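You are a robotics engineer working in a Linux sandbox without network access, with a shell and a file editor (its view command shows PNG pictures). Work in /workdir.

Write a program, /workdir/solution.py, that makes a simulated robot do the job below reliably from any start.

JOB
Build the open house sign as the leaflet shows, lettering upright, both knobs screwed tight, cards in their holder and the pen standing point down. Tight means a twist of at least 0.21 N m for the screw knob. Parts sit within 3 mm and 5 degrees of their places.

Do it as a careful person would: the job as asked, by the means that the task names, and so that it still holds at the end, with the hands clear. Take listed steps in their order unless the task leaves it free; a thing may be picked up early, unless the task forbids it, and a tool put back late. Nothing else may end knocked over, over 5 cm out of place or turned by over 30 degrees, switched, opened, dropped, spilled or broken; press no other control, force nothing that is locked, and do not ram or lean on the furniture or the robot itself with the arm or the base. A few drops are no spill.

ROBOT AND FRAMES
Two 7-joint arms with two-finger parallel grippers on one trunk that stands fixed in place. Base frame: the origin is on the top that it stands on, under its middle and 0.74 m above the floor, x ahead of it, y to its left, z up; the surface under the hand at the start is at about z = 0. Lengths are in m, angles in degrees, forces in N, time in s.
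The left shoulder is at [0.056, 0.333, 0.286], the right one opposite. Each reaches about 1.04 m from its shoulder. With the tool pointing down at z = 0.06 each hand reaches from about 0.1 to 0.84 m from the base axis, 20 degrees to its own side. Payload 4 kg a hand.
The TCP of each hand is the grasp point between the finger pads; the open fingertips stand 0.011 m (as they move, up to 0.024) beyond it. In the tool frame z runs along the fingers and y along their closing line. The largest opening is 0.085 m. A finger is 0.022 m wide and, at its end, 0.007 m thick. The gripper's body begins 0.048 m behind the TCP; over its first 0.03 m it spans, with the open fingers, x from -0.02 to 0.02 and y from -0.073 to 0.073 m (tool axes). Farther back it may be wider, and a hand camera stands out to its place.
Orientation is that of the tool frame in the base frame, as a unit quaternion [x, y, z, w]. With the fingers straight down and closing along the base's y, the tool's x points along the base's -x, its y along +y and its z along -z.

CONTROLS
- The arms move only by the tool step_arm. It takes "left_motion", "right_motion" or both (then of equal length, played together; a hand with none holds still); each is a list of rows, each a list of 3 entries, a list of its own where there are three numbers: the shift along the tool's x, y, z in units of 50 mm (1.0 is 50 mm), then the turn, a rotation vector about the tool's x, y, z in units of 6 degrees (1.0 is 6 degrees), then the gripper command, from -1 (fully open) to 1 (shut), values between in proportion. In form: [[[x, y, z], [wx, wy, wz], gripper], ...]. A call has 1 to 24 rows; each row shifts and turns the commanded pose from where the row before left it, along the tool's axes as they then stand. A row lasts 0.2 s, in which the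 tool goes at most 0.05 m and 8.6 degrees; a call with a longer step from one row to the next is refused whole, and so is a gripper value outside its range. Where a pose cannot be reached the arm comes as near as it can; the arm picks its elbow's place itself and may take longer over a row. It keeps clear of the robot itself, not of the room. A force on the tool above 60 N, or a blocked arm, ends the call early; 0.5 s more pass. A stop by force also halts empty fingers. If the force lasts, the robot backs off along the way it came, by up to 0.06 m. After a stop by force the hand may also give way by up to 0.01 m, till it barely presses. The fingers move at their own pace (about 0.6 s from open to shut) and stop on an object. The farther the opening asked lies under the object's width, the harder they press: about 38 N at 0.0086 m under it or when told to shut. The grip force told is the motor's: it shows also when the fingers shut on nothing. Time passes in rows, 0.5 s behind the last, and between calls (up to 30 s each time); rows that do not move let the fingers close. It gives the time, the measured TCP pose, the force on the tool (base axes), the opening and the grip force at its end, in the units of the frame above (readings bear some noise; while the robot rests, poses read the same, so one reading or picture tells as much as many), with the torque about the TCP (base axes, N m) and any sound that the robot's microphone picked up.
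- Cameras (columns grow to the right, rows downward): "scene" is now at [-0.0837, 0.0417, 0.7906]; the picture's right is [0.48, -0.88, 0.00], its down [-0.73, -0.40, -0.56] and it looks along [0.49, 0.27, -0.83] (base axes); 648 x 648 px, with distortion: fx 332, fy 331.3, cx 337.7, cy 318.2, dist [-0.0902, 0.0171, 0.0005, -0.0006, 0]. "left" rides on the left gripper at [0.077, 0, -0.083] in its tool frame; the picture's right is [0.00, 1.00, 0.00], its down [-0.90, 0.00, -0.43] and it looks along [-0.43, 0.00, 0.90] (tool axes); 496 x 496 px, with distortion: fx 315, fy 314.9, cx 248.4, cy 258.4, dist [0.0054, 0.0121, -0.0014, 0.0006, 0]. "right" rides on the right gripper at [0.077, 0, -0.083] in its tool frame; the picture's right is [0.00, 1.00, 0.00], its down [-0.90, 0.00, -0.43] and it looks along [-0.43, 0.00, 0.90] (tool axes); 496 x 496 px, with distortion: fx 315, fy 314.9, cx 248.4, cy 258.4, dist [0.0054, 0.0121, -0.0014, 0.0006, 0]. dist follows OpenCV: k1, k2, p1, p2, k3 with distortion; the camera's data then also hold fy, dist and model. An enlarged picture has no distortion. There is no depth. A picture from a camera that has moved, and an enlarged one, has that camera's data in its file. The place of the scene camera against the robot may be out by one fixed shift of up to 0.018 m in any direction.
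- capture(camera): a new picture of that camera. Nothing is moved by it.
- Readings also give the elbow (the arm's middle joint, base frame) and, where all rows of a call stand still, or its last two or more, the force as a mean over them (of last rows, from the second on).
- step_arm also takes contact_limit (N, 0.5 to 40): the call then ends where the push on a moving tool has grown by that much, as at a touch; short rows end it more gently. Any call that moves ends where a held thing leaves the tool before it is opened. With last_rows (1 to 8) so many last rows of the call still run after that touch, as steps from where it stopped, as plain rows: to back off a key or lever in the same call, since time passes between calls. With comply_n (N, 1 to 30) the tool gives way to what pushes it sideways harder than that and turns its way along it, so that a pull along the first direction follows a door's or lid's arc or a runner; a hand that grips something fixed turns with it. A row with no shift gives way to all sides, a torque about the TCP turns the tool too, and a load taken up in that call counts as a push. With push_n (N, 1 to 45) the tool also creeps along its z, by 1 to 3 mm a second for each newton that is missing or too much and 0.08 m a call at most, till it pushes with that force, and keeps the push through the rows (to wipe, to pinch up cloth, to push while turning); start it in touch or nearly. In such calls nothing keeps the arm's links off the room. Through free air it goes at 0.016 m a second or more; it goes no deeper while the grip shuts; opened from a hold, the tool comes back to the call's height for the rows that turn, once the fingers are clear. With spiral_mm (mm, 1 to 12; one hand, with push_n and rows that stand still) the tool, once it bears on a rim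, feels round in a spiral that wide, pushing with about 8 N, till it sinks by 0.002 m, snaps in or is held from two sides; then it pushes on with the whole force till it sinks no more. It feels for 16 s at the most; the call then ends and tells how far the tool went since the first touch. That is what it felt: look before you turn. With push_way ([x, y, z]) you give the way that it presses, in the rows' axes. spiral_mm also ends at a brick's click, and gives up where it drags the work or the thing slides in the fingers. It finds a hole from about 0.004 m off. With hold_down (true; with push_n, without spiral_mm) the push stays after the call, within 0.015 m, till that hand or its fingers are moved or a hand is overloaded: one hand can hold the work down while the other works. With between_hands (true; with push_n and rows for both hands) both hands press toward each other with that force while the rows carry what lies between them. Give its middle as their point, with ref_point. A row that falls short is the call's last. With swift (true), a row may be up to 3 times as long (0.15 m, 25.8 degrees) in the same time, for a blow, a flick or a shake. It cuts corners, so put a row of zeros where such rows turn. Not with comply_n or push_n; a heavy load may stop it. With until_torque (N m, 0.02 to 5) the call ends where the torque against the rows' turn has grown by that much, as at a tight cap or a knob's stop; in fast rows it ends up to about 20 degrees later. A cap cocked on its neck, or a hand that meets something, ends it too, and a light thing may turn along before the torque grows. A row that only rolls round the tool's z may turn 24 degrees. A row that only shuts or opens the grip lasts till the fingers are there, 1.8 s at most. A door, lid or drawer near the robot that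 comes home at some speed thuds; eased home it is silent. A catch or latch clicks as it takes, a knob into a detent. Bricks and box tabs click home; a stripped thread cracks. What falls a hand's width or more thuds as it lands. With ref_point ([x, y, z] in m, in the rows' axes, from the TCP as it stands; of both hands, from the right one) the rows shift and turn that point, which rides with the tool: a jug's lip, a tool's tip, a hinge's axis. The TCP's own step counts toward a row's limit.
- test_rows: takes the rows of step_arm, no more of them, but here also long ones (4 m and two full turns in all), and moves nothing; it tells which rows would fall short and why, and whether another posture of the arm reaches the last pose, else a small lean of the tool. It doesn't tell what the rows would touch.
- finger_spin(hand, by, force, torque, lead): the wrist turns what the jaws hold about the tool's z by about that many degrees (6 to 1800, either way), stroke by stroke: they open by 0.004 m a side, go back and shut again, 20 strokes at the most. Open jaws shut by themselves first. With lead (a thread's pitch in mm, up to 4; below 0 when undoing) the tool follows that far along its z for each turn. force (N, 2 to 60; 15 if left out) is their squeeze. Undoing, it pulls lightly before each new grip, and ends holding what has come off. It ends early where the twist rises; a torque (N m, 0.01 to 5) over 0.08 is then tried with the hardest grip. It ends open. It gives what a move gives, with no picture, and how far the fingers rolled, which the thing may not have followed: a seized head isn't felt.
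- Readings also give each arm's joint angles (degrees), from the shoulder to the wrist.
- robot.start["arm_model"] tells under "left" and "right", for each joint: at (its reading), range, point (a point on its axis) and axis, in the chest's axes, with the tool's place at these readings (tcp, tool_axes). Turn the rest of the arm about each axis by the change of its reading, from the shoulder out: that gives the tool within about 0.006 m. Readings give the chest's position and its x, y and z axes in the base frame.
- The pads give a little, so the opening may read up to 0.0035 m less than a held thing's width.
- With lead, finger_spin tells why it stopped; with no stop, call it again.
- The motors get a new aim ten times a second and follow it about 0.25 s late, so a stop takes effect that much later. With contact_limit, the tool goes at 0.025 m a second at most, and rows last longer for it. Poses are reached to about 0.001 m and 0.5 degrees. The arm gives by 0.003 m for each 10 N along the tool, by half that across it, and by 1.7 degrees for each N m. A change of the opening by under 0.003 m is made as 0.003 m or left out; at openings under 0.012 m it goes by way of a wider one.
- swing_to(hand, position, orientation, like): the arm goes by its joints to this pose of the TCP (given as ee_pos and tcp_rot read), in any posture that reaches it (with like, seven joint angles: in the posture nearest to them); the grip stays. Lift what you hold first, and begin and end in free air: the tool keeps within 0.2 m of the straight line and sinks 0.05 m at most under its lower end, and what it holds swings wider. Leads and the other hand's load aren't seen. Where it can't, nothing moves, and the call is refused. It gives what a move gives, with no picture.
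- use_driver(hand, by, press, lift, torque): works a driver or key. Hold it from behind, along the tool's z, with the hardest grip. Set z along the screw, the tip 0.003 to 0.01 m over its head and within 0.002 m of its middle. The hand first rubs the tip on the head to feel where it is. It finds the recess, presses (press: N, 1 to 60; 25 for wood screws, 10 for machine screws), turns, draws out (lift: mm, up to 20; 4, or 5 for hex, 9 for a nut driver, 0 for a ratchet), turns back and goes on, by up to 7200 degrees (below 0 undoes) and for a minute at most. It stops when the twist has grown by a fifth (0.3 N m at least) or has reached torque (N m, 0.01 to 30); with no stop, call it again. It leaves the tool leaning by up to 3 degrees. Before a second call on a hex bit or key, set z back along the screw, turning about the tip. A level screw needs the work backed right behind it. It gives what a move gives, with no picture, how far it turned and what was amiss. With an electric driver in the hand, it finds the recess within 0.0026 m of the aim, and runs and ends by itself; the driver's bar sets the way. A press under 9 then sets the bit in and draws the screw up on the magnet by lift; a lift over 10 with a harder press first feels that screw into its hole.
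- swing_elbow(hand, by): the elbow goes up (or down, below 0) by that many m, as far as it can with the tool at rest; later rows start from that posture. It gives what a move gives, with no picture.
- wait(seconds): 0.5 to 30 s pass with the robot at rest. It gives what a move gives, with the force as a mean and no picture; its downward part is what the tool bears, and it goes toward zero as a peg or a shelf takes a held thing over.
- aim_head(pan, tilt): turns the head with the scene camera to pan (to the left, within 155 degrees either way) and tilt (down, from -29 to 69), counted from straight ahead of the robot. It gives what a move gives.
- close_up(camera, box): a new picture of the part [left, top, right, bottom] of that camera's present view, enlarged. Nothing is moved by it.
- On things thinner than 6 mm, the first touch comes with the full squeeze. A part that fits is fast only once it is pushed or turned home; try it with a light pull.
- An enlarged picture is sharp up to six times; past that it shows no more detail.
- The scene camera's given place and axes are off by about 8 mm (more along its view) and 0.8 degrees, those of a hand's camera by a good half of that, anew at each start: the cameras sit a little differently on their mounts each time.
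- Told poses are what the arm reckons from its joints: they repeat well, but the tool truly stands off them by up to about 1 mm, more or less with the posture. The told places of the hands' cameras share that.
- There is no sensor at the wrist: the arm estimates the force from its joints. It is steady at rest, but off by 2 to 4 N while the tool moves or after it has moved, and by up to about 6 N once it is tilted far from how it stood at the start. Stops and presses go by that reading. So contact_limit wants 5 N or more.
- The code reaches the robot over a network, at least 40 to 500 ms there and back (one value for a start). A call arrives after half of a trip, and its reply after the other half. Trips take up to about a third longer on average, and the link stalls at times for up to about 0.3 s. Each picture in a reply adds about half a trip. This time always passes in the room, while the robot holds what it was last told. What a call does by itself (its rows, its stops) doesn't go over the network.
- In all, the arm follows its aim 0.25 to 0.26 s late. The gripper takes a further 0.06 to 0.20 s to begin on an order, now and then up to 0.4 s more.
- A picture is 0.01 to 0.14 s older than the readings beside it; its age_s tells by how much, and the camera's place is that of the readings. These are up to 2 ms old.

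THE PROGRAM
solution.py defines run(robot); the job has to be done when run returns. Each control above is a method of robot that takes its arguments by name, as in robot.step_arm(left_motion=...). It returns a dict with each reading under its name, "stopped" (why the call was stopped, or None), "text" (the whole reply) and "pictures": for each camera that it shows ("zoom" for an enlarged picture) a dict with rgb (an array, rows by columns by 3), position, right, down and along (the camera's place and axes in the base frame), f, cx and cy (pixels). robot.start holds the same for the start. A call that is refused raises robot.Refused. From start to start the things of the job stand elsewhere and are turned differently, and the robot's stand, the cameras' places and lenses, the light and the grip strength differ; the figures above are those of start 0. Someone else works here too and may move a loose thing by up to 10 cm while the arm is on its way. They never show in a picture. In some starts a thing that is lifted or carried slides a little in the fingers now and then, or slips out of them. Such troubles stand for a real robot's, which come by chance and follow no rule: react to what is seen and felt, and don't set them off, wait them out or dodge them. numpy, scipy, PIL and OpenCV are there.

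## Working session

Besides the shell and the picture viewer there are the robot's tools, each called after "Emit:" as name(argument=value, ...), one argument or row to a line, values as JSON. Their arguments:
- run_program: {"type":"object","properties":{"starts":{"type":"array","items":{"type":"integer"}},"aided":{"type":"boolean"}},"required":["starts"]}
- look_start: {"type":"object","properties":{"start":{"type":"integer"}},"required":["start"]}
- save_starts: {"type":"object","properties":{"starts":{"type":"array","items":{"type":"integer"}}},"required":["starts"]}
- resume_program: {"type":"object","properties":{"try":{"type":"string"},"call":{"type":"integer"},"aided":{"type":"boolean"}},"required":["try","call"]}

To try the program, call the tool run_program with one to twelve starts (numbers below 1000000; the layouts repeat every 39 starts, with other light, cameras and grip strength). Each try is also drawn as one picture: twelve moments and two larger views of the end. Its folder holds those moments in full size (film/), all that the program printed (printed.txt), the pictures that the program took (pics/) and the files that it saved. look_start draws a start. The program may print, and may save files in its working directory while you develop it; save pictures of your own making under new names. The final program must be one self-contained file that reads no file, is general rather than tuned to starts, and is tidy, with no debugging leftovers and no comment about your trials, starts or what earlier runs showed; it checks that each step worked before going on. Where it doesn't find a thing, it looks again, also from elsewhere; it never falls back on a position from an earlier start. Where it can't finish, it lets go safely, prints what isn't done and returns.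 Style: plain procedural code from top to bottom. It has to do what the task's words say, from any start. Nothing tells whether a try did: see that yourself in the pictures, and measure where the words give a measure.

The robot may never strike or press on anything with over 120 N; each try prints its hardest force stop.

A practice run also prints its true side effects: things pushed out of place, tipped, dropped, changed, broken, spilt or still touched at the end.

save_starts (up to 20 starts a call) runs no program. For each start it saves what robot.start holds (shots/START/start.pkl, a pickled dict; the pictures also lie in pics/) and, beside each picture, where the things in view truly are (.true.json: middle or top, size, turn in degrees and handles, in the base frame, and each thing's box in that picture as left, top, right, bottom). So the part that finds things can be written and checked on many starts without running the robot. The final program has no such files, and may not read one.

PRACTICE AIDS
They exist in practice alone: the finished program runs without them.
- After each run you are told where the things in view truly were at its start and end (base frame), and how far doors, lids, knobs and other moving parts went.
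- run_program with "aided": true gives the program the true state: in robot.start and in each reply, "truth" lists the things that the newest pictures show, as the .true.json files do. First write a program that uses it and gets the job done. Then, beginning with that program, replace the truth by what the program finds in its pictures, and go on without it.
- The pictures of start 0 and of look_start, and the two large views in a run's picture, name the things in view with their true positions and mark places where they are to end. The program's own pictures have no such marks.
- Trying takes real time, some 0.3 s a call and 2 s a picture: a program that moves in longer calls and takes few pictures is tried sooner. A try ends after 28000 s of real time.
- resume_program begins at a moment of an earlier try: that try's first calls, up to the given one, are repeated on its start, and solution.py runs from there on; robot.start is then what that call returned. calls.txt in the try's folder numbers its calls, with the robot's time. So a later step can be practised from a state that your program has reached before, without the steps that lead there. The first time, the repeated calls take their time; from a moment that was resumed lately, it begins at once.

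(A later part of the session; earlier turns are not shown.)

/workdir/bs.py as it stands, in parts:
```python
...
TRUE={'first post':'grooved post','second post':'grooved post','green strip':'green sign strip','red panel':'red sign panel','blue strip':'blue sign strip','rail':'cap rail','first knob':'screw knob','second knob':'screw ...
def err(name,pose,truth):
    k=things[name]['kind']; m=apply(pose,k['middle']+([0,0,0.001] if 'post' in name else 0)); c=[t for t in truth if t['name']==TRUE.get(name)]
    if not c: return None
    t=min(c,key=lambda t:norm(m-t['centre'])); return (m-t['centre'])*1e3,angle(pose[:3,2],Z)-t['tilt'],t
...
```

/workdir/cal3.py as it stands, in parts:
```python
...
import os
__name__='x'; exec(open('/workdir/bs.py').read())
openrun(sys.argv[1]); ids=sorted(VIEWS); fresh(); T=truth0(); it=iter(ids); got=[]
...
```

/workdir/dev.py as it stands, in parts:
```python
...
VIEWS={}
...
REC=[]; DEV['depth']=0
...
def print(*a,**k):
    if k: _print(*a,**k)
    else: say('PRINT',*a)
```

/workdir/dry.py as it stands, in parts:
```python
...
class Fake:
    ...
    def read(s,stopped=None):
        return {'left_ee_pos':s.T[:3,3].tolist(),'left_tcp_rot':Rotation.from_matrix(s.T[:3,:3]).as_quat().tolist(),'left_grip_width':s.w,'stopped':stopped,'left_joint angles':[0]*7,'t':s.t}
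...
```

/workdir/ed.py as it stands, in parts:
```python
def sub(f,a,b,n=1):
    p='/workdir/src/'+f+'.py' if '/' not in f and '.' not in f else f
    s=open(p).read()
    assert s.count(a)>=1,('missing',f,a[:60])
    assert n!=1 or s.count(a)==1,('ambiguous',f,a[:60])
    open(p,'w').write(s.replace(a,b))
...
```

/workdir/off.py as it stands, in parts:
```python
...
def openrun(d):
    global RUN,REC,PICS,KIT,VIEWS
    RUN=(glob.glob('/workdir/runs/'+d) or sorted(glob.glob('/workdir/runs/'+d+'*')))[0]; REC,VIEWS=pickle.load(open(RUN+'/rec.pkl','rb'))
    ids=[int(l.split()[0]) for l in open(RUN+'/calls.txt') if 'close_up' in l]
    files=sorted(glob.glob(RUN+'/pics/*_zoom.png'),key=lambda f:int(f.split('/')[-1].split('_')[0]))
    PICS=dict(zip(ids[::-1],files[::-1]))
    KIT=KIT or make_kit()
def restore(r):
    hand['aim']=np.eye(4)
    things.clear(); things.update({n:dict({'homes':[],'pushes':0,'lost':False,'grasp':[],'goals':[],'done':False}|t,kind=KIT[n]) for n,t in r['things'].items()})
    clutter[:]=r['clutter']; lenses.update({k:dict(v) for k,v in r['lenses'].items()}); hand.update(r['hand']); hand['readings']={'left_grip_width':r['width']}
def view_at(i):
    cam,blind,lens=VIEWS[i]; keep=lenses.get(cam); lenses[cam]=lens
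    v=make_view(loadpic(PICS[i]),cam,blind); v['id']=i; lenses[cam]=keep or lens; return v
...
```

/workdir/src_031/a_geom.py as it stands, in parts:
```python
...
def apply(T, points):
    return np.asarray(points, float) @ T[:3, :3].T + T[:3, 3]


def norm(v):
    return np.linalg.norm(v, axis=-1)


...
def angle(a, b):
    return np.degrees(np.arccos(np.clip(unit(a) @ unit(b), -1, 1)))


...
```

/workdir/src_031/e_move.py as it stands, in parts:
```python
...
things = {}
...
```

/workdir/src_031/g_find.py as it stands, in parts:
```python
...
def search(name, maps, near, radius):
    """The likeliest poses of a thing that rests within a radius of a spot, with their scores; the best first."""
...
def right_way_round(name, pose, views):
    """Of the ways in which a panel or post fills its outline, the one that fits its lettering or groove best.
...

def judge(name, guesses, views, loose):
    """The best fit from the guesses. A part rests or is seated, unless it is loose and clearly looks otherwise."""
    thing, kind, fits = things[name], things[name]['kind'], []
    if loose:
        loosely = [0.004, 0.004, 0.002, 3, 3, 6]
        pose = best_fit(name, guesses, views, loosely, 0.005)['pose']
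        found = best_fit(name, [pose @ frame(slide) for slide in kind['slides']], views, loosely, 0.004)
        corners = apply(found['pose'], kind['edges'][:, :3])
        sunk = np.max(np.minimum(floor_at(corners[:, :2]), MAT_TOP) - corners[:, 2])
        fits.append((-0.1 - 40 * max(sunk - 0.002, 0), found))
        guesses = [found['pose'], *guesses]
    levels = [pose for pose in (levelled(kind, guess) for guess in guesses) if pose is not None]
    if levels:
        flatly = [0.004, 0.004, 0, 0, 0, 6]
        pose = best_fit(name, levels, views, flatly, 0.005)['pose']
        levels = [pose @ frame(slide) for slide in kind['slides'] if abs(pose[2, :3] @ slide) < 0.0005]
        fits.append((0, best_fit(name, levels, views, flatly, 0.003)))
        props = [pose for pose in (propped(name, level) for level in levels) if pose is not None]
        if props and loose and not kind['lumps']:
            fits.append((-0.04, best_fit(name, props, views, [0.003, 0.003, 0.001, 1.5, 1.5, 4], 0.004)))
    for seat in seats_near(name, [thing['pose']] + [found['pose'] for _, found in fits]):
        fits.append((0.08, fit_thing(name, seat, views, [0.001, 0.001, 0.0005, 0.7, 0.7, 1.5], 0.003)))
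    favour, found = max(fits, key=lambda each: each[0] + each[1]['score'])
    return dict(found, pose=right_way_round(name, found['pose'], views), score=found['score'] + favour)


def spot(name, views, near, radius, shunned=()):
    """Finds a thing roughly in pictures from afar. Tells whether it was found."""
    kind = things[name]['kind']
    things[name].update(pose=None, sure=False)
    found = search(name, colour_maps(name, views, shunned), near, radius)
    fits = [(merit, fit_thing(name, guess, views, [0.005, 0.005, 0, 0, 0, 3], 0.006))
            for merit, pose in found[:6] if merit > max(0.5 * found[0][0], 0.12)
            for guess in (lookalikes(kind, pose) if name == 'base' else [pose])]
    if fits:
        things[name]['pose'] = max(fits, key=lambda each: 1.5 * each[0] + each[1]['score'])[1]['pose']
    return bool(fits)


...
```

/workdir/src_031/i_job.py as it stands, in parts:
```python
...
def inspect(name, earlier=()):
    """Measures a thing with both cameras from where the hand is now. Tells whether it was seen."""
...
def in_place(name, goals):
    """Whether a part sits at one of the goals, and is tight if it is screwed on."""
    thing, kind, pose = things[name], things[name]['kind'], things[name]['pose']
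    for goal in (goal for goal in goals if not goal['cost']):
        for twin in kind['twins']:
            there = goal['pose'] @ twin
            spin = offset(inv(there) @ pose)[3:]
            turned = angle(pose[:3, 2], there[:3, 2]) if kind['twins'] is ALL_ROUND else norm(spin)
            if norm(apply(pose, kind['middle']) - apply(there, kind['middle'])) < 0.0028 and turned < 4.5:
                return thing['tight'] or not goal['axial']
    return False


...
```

```bash
cd /workdir && cat > nip.py <<'EOF'
import glob,re,numpy as np
for f in sorted(glob.glob('/workdir/runs/02[4678]_*/log.txt')+glob.glob('/workdir/runs/03*_*/log.txt')):
    L=open(f).read().split('\n')
    for i,l in enumerate(L):
        m=re.search(r'(NOT IN PLACE|in place) (.*?) \[(.*)\]',l)
        if not m: continue
        v=np.array(m.group(3).split(),float)
        d=np.linalg.norm(v[:3])
        if m.group(1)[0]=='N' and d<9:
            last=[x for x in L[max(0,i-40):i] if ' fit '+m.group(2) in x][-4:]
            print(f.split('/')[-2],l[:110]); 
            for x in last[-3:]: print('       ',x[13:150])
EOF
python nip.py | head -90
```

```text
024_start0 503 1140.0 NOT IN PLACE holder [-0.2  2.4  7.   0.   0.   1.1]
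         fit holder pic 499 n 5 sh 0.55 p 0.40 (0.2141 0.4356 0.0481 y91.1 t0.7) err[0.1 1.6 3.1] T[y-90 t4] 
         fit holder pic 499 n 24 sh 0.55 p 0.41 (0.2142 0.4357 0.0480 y91.1 t0.0) err[0.2 1.7 3. ] T[y-90 t4] 
         fit holder pic 499 n 5 sh 0.53 p 0.46 (0.2143 0.4318 0.0480 y91.1 t0.0) err[ 0.3 -2.2  3. ] T[y-90 t4] 
024_start67 280 553.2 NOT IN PLACE green strip [ -0.1   4.3   0.   -0.   -0.  179.9]
        fit green strip pic 276 n 3 sh 0.91 p 0.79 (0.2803 0.3389 0.0483 y-90.1 t3.7) err[ 0.3 -2.1 -0.7] T[y-90 t0] 
        fit green strip pic 276 n 6 sh 0.82 p 0.82 (0.2794 0.3389 0.0490 y-90.1 t0.0) err[-0.6 -2.1  0. ] T[y-90 t0] 
        fit green strip pic 276 n 3 sh 0.82 p 0.84 (0.2795 0.3449 0.0490 y-90.1 t0.0) err[-0.5  3.9  0. ] T[y-90 t0] 
026_start85 515 1169.9 NOT IN PLACE pen [-0.5 -1.   1.7  0.6 -2.  -0.3]
         fit pen pic 514 n 1 sh 0.57 p 0.96 (0.2630 0.3143 0.0776 y90.1 t0.8) err[ 1.   0.3 -2.4] T[y-86 t3] 
         fit pen pic 514 n 11 sh 0.77 p 0.96 (0.2619 0.3139 0.0816 y89.8 t2.1) err[-0.1 -0.1  1.6] T[y-86 t3] 
         fit pen pic 514 n 1 sh 0.51 p 0.82 (0.2642 0.3148 0.0800 y90.0 t0.2) err[2.2 0.8 0. ] T[y-86 t3] 
026_start85 540 1199.3 NOT IN PLACE pen [ 1.1  0.5 -0.1 -3.6  0.1  1.4]
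         fit pen pic 539 n 1 sh 0.82 p 0.95 (0.2654 0.3184 0.0816 y91.2 t2.5) err[-0.6 -0.6  1.6] T[y-86 t4] 
         fit pen pic 539 n 11 sh 0.82 p 0.99 (0.2657 0.3201 0.0798 y91.4 t3.6) err[-0.3  1.1 -0.2] T[y-86 t4] 
         fit pen pic 539 n 1 sh 0.56 p 0.91 (0.2649 0.3163 0.0800 y90.0 t0.5) err[-1.1 -2.7  0. ] T[y-86 t4] 
027_start121 522 879.4 NOT IN PLACE pen [-0.8  0.   0.8 -2.7  0.9 -0.7]
        fit pen pic 521 n 1 sh 0.89 p 0.99 (0.2648 0.2675 0.0812 y89.6 t2.6) err[-0.2 -0.5  1.2] T[y-83 t3] 
        fit pen pic 521 n 11 sh 0.88 p 0.99 (0.2648 0.2675 0.0807 y89.4 t2.8) err[-0.2 -0.5  0.7] T[y-83 t3] 
        fit pen pic 521 n 1 sh 0.36 p 0.84 (0.2649 0.2650 0.0800 y90.0 t0.4) err[-0.1 -3.   0. ] T[y-83 t3] 
027_start124 355 569.5 NOT IN PLACE holder [ -4.9  -0.   -3.   -5.2   0.5 179.5]
        fit holder pic 354 n 9 sh 0.29 p 0.73 (0.2578 0.4572 0.0480 y98.7 t0.0) err[-7.2 28.2  7. ] T[y-90 t0] 
        fit holder pic 354 n 9 sh 0.29 p 0.73 (0.2577 0.4575 0.0482 y98.6 t0.2) err[-7.3 28.5  7.2] T[y-90 t0] 
        fit holder pic 354 n 1 sh 0.33 p 0.58 (0.2656 0.4294 0.0409 y-90.1 t0.1) err[ 0.6  0.4 -0.1] T[y-90 t0] 
028_start173 551 1249.2 NOT IN PLACE pen [  0.5   1.8  -0.7   4.7  -0.4 -44.4]
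         fit pen pic 550 n 1 sh 0.52 p 0.66 (0.2646 0.2636 0.0813 y45.3 t1.0) err[1.6 2.6 1.3] T[y-128 t4] 
         fit pen pic 550 n 11 sh 0.84 p 0.93 (0.2639 0.2624 0.0791 y45.6 t4.6) err[ 0.9  1.4 -0.9] T[y-128 t4] 
         fit pen pic 550 n 1 sh 0.46 p 0.61 (0.2654 0.2649 0.0800 y45.1 t0.2) err[2.4 3.9 0. ] T[y-128 t4] 
028_start177 573 1393.7 NOT IN PLACE holder [  1.9  -1.1   2.  -12.4  -0.2 178.2]
         fit holder pic 572 n 9 sh 0.40 p 0.61 (0.2665 0.4791 0.0480 y-90.7 t0.0) err[ 3.5 -0.9  4. ] T[y-91 t17] 
         fit holder pic 572 n 9 sh 0.72 p 0.56 (0.2629 0.4793 0.0445 y-91.2 t15.9) err[-0.1 -0.7  0.5] T[y-91 t17] 
         fit holder pic 572 n 1 sh 0.28 p 0.54 (0.2651 0.4805 0.0410 y-89.8 t0.0) err[ 2.1  0.5 -3. ] T[y-91 t17] 
028_start177 664 1526.7 NOT IN PLACE holder [-1.4 -2.4  2.1 -3.7  8.6  0.3]
         fit holder pic 660 n 9 sh 0.66 p 0.50 (0.2643 0.4802 0.0480 y89.7 t0.0) err[0.3 1.2 3. ] T[y-90 t4] 
         fit holder pic 660 n 8 sh 0.77 p 0.52 (0.2636 0.4789 0.0446 y90.2 t3.7) err[-0.4 -0.1 -0.4] T[y-90 t4] 
         fit holder pic 660 n 1 sh 0.37 p 0.56 (0.2644 0.4800 0.0409 y90.0 t0.1) err[ 0.4  1.  -4.1] T[y-90 t4] 
028_start177 732 1646.7 NOT IN PLACE holder [ 3.4  0.7  2.   0.2 -9.2 -0.1]
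         fit holder pic 731 n 9 sh 0.44 p 0.60 (0.2621 0.4798 0.0480 y-85.3 t0.0) err[-1.9 -1.2  4. ] T[y-90 t17] 
         fit holder pic 731 n 9 sh 0.44 p 0.61 (0.2632 0.4810 0.0444 y-86.1 t14.5) err[-0.8 -0.   0.4] T[y-90 t17] 
         fit holder pic 731 n 1 sh 0.27 p 0.68 (0.2647 0.4801 0.0409 y90.2 t0.1) err[ 0.7 -0.9 -3.1] T[y-90 t17] 
028_start182 449 1163.4 NOT IN PLACE holder [ -4.2  -0.2  -1.5  -4.5   0.4 179.7]
         fit holder pic 448 n 8 sh 0.63 p 0.52 (0.2102 0.4290 0.0394 y-90.4 t1.4) err[-3.8 -1.  -1.6] T[y90 t0] 
         fit holder pic 448 n 9 sh 0.64 p 0.52 (0.2101 0.4332 0.0395 y-90.4 t0.6) err[-3.9  3.2 -1.5] T[y90 t0] 
         fit holder pic 448 n 1 sh 0.46 p 0.38 (0.2142 0.4293 0.0408 y-90.0 t0.2) err[ 0.2 -0.7 -0.2] T[y90 t0] 
028_start182 540 1314.9 NOT IN PLACE pen [   0.2    0.9    1.     5.4    6.8 -171.4]
         fit pen pic 539 n 6 sh 0.45 p 0.63 (0.2274 0.3738 0.0395 y-102.2 t90.0) err[ 15.4  62.8 -40.5] T[y-115 t5] 
         fit pen pic 539 n 11 sh 0.45 p 0.63 (0.2274 0.3738 0.0395 y-102.2 t90.0) err[ 15.4  62.8 -40.5] T[y-115 t5] 
         fit pen pic 539 n 1 sh 0.26 p 0.63 (0.2155 0.3140 0.0800 y-75.0 t0.2) err[ 3.5  3.  -0. ] T[y-115 t5] 
028_start192 631 1411.8 NOT IN PLACE pen [  -0.9   -1.     2.6   -5.    -7.1 -174.2]
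         fit pen pic 630 n 5 sh 0.27 p 0.71 (0.2692 0.3694 0.0980 y97.8 t0.0) err[ 1.2 -0.6 18. ] T[y-75 t6] 
         fit pen pic 630 n 1 sh 0.28 p 0.69 (0.2691 0.3692 0.0980 y97.7 t0.0) err[ 1.1 -0.8 18. ] T[y-75 t6] 
         fit pen pic 630 n 1 sh 0.26 p 0.69 (0.2654 0.3645 0.0800 y90.1 t0.0) err[-2.6 -5.5 -0. ] T[y-75 t6] 
032_start259 254 484.8 NOT IN PLACE second post [ 2.   3.   2.9  0.2 -0.2 -0.7]
        fit second post pic 253 n 1 sh 0.77 p 0.76 (0.2781 0.4843 0.1110 y-91.0 t0.3) err[-1.9 -3.7  2. ] T[y-91 t0] 
        fit second post pic 253 n 19 sh 0.73 p 0.74 (0.2782 0.4840 0.1119 y-91.0 t0.3) err[-1.8 -4.   2.9] T[y-91 t0] 
        fit second post pic 253 n 1 sh 0.45 p 0.81 (0.2799 0.4859 0.1090 y-90.8 t0.1) err[-0.1 -2.1  0. ] T[y-91 t0] 
```

```bash
cd /workdir && cat ed.py
python - <<'EOF'
exec(open('/workdir/ed.py').read())
sub('g_find','''    """The best fit from the guesses. A part rests or is seated, unless it is loose and clearly looks otherwise."""
''','''    """The best fit from the guesses. A part rests or is seated, unless it is loose and clearly looks otherwise.

    Whether it is there at all is told by the clearest of the fits that lie about there."""
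''')
sub('g_find','''    return dict(found, pose=right_way_round(name, found['pose'], views), score=found['score'] + favour)
''','''    share = max(each['share'] for _, each in fits if norm((each['pose'] - found['pose'])[:3, 3]) < 0.004)
    return dict(found, pose=right_way_round(name, found['pose'], views), score=found['score'] + favour, share=share)
''')
sub('i_job','''    """Whether a part sits at one of the goals, and is tight if it is screwed on."""
''','''    """Whether a part sits at one of the goals. One that is screwed on has to be tight, and its stud centres it."""
''')
sub('i_job','''            if norm(apply(pose, kind['middle']) - apply(there, kind['middle'])) < 0.0028 and turned < 4.5:
''','''            off = apply(pose, kind['middle']) - apply(there, kind['middle'])
            if norm(off * ([0.5, 0.5, 1] if goal['axial'] else 1)) < 0.0028 and turned < 4.5:
''')
EOF
diff -r src src_031; python ev.py 032_start259 knob | cut -c1-150
```

```text
def sub(f,a,b,n=1):
    p='/workdir/src/'+f+'.py' if '/' not in f and '.' not in f else f
    s=open(p).read()
    assert s.count(a)>=1,('missing',f,a[:60])
    assert n!=1 or s.count(a)==1,('ambiguous',f,a[:60])
    open(p,'w').write(s.replace(a,b))
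def fn(f,name,new):
    import re
    p='/workdir/src/'+f+'.py'; s=open(p).read()
    m=re.search(r'^def '+name+r'\(.*?(?=^\S|\Z)',s[s.index('def '+name+'('):],re.S|re.M) 
    i=s.index('\ndef '+name+'(')+1
    m=re.search(r'\n\n\n(?=\S)|\n\Z',s[i:])
    open(p,'w').write(s[:i]+new.strip('\n')+s[i+m.start():])
diff -r src/g_find.py src_031/g_find.py
296,298c296
<     """The best fit from the guesses. A part rests or is seated, unless it is loose and clearly looks otherwise.
< 
<     Whether it is there at all is told by the clearest of the fits that lie about there."""
---
>     """The best fit from the guesses. A part rests or is seated, unless it is loose and clearly looks otherwise."""
320,321c318
<     share = max(each['share'] for _, each in fits if norm((each['pose'] - found['pose'])[:3, 3]) < 0.004)
<     return dict(found, pose=right_way_round(name, found['pose'], views), score=found['score'] + favour, share=share)
---
>     return dict(found, pose=right_way_round(name, found['pose'], views), score=found['score'] + favour)
diff -r src/i_job.py src_031/i_job.py
433c433
<     """Whether a part sits at one of the goals. One that is screwed on has to be tight, and its stud centres it."""
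---
>     """Whether a part sits at one of the goals, and is tight if it is screwed on."""
440,441c440
<             off = apply(pose, kind['middle']) - apply(there, kind['middle'])
<             if norm(off * ([0.5, 0.5, 1] if goal['axial'] else 1)) < 0.0028 and turned < 4.5:
---
>             if norm(apply(pose, kind['middle']) - apply(there, kind['middle'])) < 0.0028 and turned < 4.5:
032_259 INSP  51 second knob ok  sh 0.72 p 0.91 n 153 e0   8.3 err [-1.6 -1.9 -0.3] tilt   0.0 yaw  180.0  BAD 1.4s
032_259 INSP  60 first knob  ok  sh 0.56 p 0.87 n 109 e0   4.0 err [-3.1 -1.7 -0.3] tilt   0.0 yaw   -1.6  BAD 1.7s
032_259 conf  67 first knob  ok  sh 0.69 p 0.89 n  89 e0   3.6 err [-2.8 -1.2 -0.3] tilt   0.0 yaw   -1.4  BAD 0.0s
032_259 load  77 first knob  ok  sh 0.75 p 0.88 n  59 e0   0.9 err [-0.5  0.2 -0.6] tilt   0.2 yaw    0.4   0.0s
032_259 insp  86 first knob  ok  sh 0.73 p 0.91 n 121 e0   4.4 err [-1.6 -1.  -0.4] tilt   0.0 yaw   -0.7   0.3s
032_259 conf  93 first knob  NO  sh 0.45 p 0.85 n  59 e0   1.9 err [-1.9 -0.6 -0.4] tilt   0.0 yaw   -0.2   0.0s
032_259 INSP  95 first knob  ok  sh 0.95 p 0.87 n  81 e0   1.9 err [-0.8  1.3 -0.3] tilt   0.0 yaw    1.0   0.8s
032_259 load 108 first knob  ok  sh 0.58 p 0.60 n  49 e0   2.4 err [-1.7  1.2 -0.6] tilt   0.2 yaw    0.0   2.6s
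032_259 insp 117 first knob  ok  sh 0.61 p 0.88 n 109 e0   1.6 err [-3.7 -0.4 -0.3] tilt   0.0 yaw    0.0  BAD 1.2s
032_259 conf 125 second knob NO  sh 0.39 p 0.75 n  50 e0   2.5 err [-1.3 -1.7 -0.3] tilt   0.0 yaw -179.9   0.0s
032_259 INSP 127 second knob ok  sh 0.75 p 0.88 n  77 e0   2.5 err [ 1.1 -2.3 -2. ] tilt  -0.2 yaw -179.3  BAD 1.0s
032_259 load 138 second knob ok  sh 0.80 p 0.86 n  60 e0   5.1 err [-5.   3.2 -6.2] tilt   0.1 yaw  179.7  BAD 2.5s
032_259 insp 146 second knob ok  sh 0.65 p 0.90 n 109 e0   6.6 err [-2.  -1.5 -0.3] tilt   0.0 yaw -179.4  BAD 1.5s
032_259 conf 153 second knob ok  sh 0.62 p 0.83 n  82 e0   2.5 err [-1.8 -0.7 -0.3] tilt   0.0 yaw -179.7   0.0s
032_259 load 165 second knob ok  sh 0.59 p 0.75 n  59 e0   2.2 err [ 1.  -1.5 -1.9] tilt  10.6 yaw    0.0  BAD 2.7s
032_259 insp 174 second knob ok  sh 0.58 p 0.86 n 107 e0   2.3 err [ 3.2 -0.4 -0.3] tilt   0.0 yaw    0.0  BAD 1.3s
032_259 conf 449 first knob  ok  sh 0.52 p 0.90 n  82 e0   3.7 err [-3.7 -0.2 -0.3] tilt   0.0 yaw    0.0  BAD 0.0s
032_259 load 458 first knob  ok  sh 0.57 p 0.88 n  65 e0   2.0 err [-1.5 -0.1 -1.2] tilt  -0.9 yaw    0.0 corr [ 1.5  0.1 -0.2  0. ] amiss 0.37  3.0s
032_259 insp 477 first knob  ok  sh 0.45 p 0.90 n  95 e0   2.4 err [ 0.4 -0.5  0.6] tilt   0.0 yaw    0.0   0.2s
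032_259 INSP 482 first knob  ok  sh 0.46 p 0.88 n 100 e0   2.4 err [ 0.3 -0.7  0.5] tilt   0.0 yaw    0.0   0.8s
032_259 INSP 493 first knob  NO  sh 0.12 p 0.34 n  20 e0 147.0 err [ -8.5 144.8   3.4] tilt  25.3 yaw    0.0  BAD 1.2s
032_259 INSP 511 first knob  NO  sh 0.12 p 0.35 n  24 e0 146.9 err [ -2.4 148.8  -4.5] tilt  25.2 yaw    0.0  BAD 1.2s
032_259 INSP 531 first knob  NO  sh 0.06 p 0.00 n   8 e0 219.6 err [-108.7   52.6 -187.5] tilt   0.1 yaw    0.0  BAD 0.6s
032_259 INSP 549 first knob  NO  sh 0.11 p 0.34 n  22 e0 147.5 err [  0.8 150.3  -9. ] tilt  24.9 yaw    0.0  BAD 1.1s
032_259 INSP 581 first knob  NO  sh 0.12 p 0.33 n  23 e0 148.1 err [ -0.2 150.3  -8.1] tilt  25.2 yaw    0.0  BAD 1.1s
032_259 INSP 600 first knob  NO  sh 0.12 p 0.35 n  24 e0 147.3 err [ -0.7 150.2  -7.5] tilt  24.9 yaw    0.0  BAD 1.2s
032_259 INSP 620 first knob  NO  sh 0.05 p 0.00 n   8 e0 219.7 err [-109.6   53.5 -183.2] tilt   0.1 yaw    0.0  BAD 0.7s
032_259 INSP 638 first knob  NO  sh 0.10 p 0.34 n  20 e0 148.1 err [  0.2 151.   -8.9] tilt  24.9 yaw    0.0  BAD 1.2s
```

```bash
cd /workdir && python - <<'EOF'
exec(open('/workdir/ed.py').read())
sub('g_find','''    Whether it is there at all is told by the clearest of the fits that lie about there."""
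''','''    Whether it is there at all is told by the clearest of the fits that agree with the best."""
''')
sub('g_find','''    share = max(each['share'] for _, each in fits if norm((each['pose'] - found['pose'])[:3, 3]) < 0.004)
''','''    share = max(each['share'] for _, each in fits if norm((each['pose'] - found['pose'])[:3, 3]) < 0.004
                and angle(each['pose'][:3, 2], found['pose'][:3, 2]) < 3)
''')
EOF
cat > jb.py <<'EOF'
# old judge against new on the recorded inspections
import os; __name__='x'; exec(open('/workdir/bs.py').read())
openrun(sys.argv[1]); settle=lambda:None
src=open('/workdir/src_031/g_find.py').read(); i=src.index('def judge'); NEW=judge
exec(src[i:src.index('def spot')]); OLD=judge
groups={}
for r in REC:
    if r['what']=='fit' and r['views'][0]>sorted(VIEWS)[9] and 1<len(r['views'])<4 and r['axes'] is None and r['name'] in TRUE and r['name']!='base': groups.setdefault(tuple(r['views']),[]).append(r)
_fit=fit_thing; CACHE={}
def fit_thing(name,guess,views,sigma,reach,*a):
    k=(name,guess.tobytes(),tuple(sigma),reach)
    if k not in CACHE: CACHE[k]=_fit(name,guess,views,sigma,reach,*a)
    return CACHE[k]
_cand=candidates
def candidates(name,views,loose):
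    k=('c',loose,things[name]['pose'].tobytes())
    if k not in CACHE: CACHE[k]=_cand(name,views,loose)
    return CACHE[k]
n=0
for ids,rs in groups.items():
    r=rs[0]; name=r['name']; CACHE.clear(); out=[]
    if r['things'][name]['pose'] is None or not r['things'][name]['moved']: continue
    restore(r); views=[view_at(i) for i in ids]; both_views=lambda *a:views[-2:]; n+=1
    for judge in (OLD,NEW):
        restore(r); ok=inspect(name,views[:-2]); out.append((ok,things[name]['pose'].copy(),err(name,things[name]['pose'],r['truth'])))
    if out[0][0]!=out[1][0] or not np.allclose(out[0][1],out[1][1],atol=1e-4):
        print(RUN[-12:],ids[0],name,*['%s %s tilt %.1f |'%(o[0],o[2] and o[2][0].round(1),o[2][1] if o[2] else 0) for o in out],flush=True)
print('#',n)
EOF
time ./bs.sh jb.py $(ls runs | grep -E '^(02[78]|032)_') > jb.txt 2>&1; grep -v '^#' jb.txt; awk '/^#/{s+=$2} END{print s,"events"}' jb.txt
```

```text
Still running in the background as job /tmp/bash_jobs.1000/c6cd7adb1946 (pid 15224).
```

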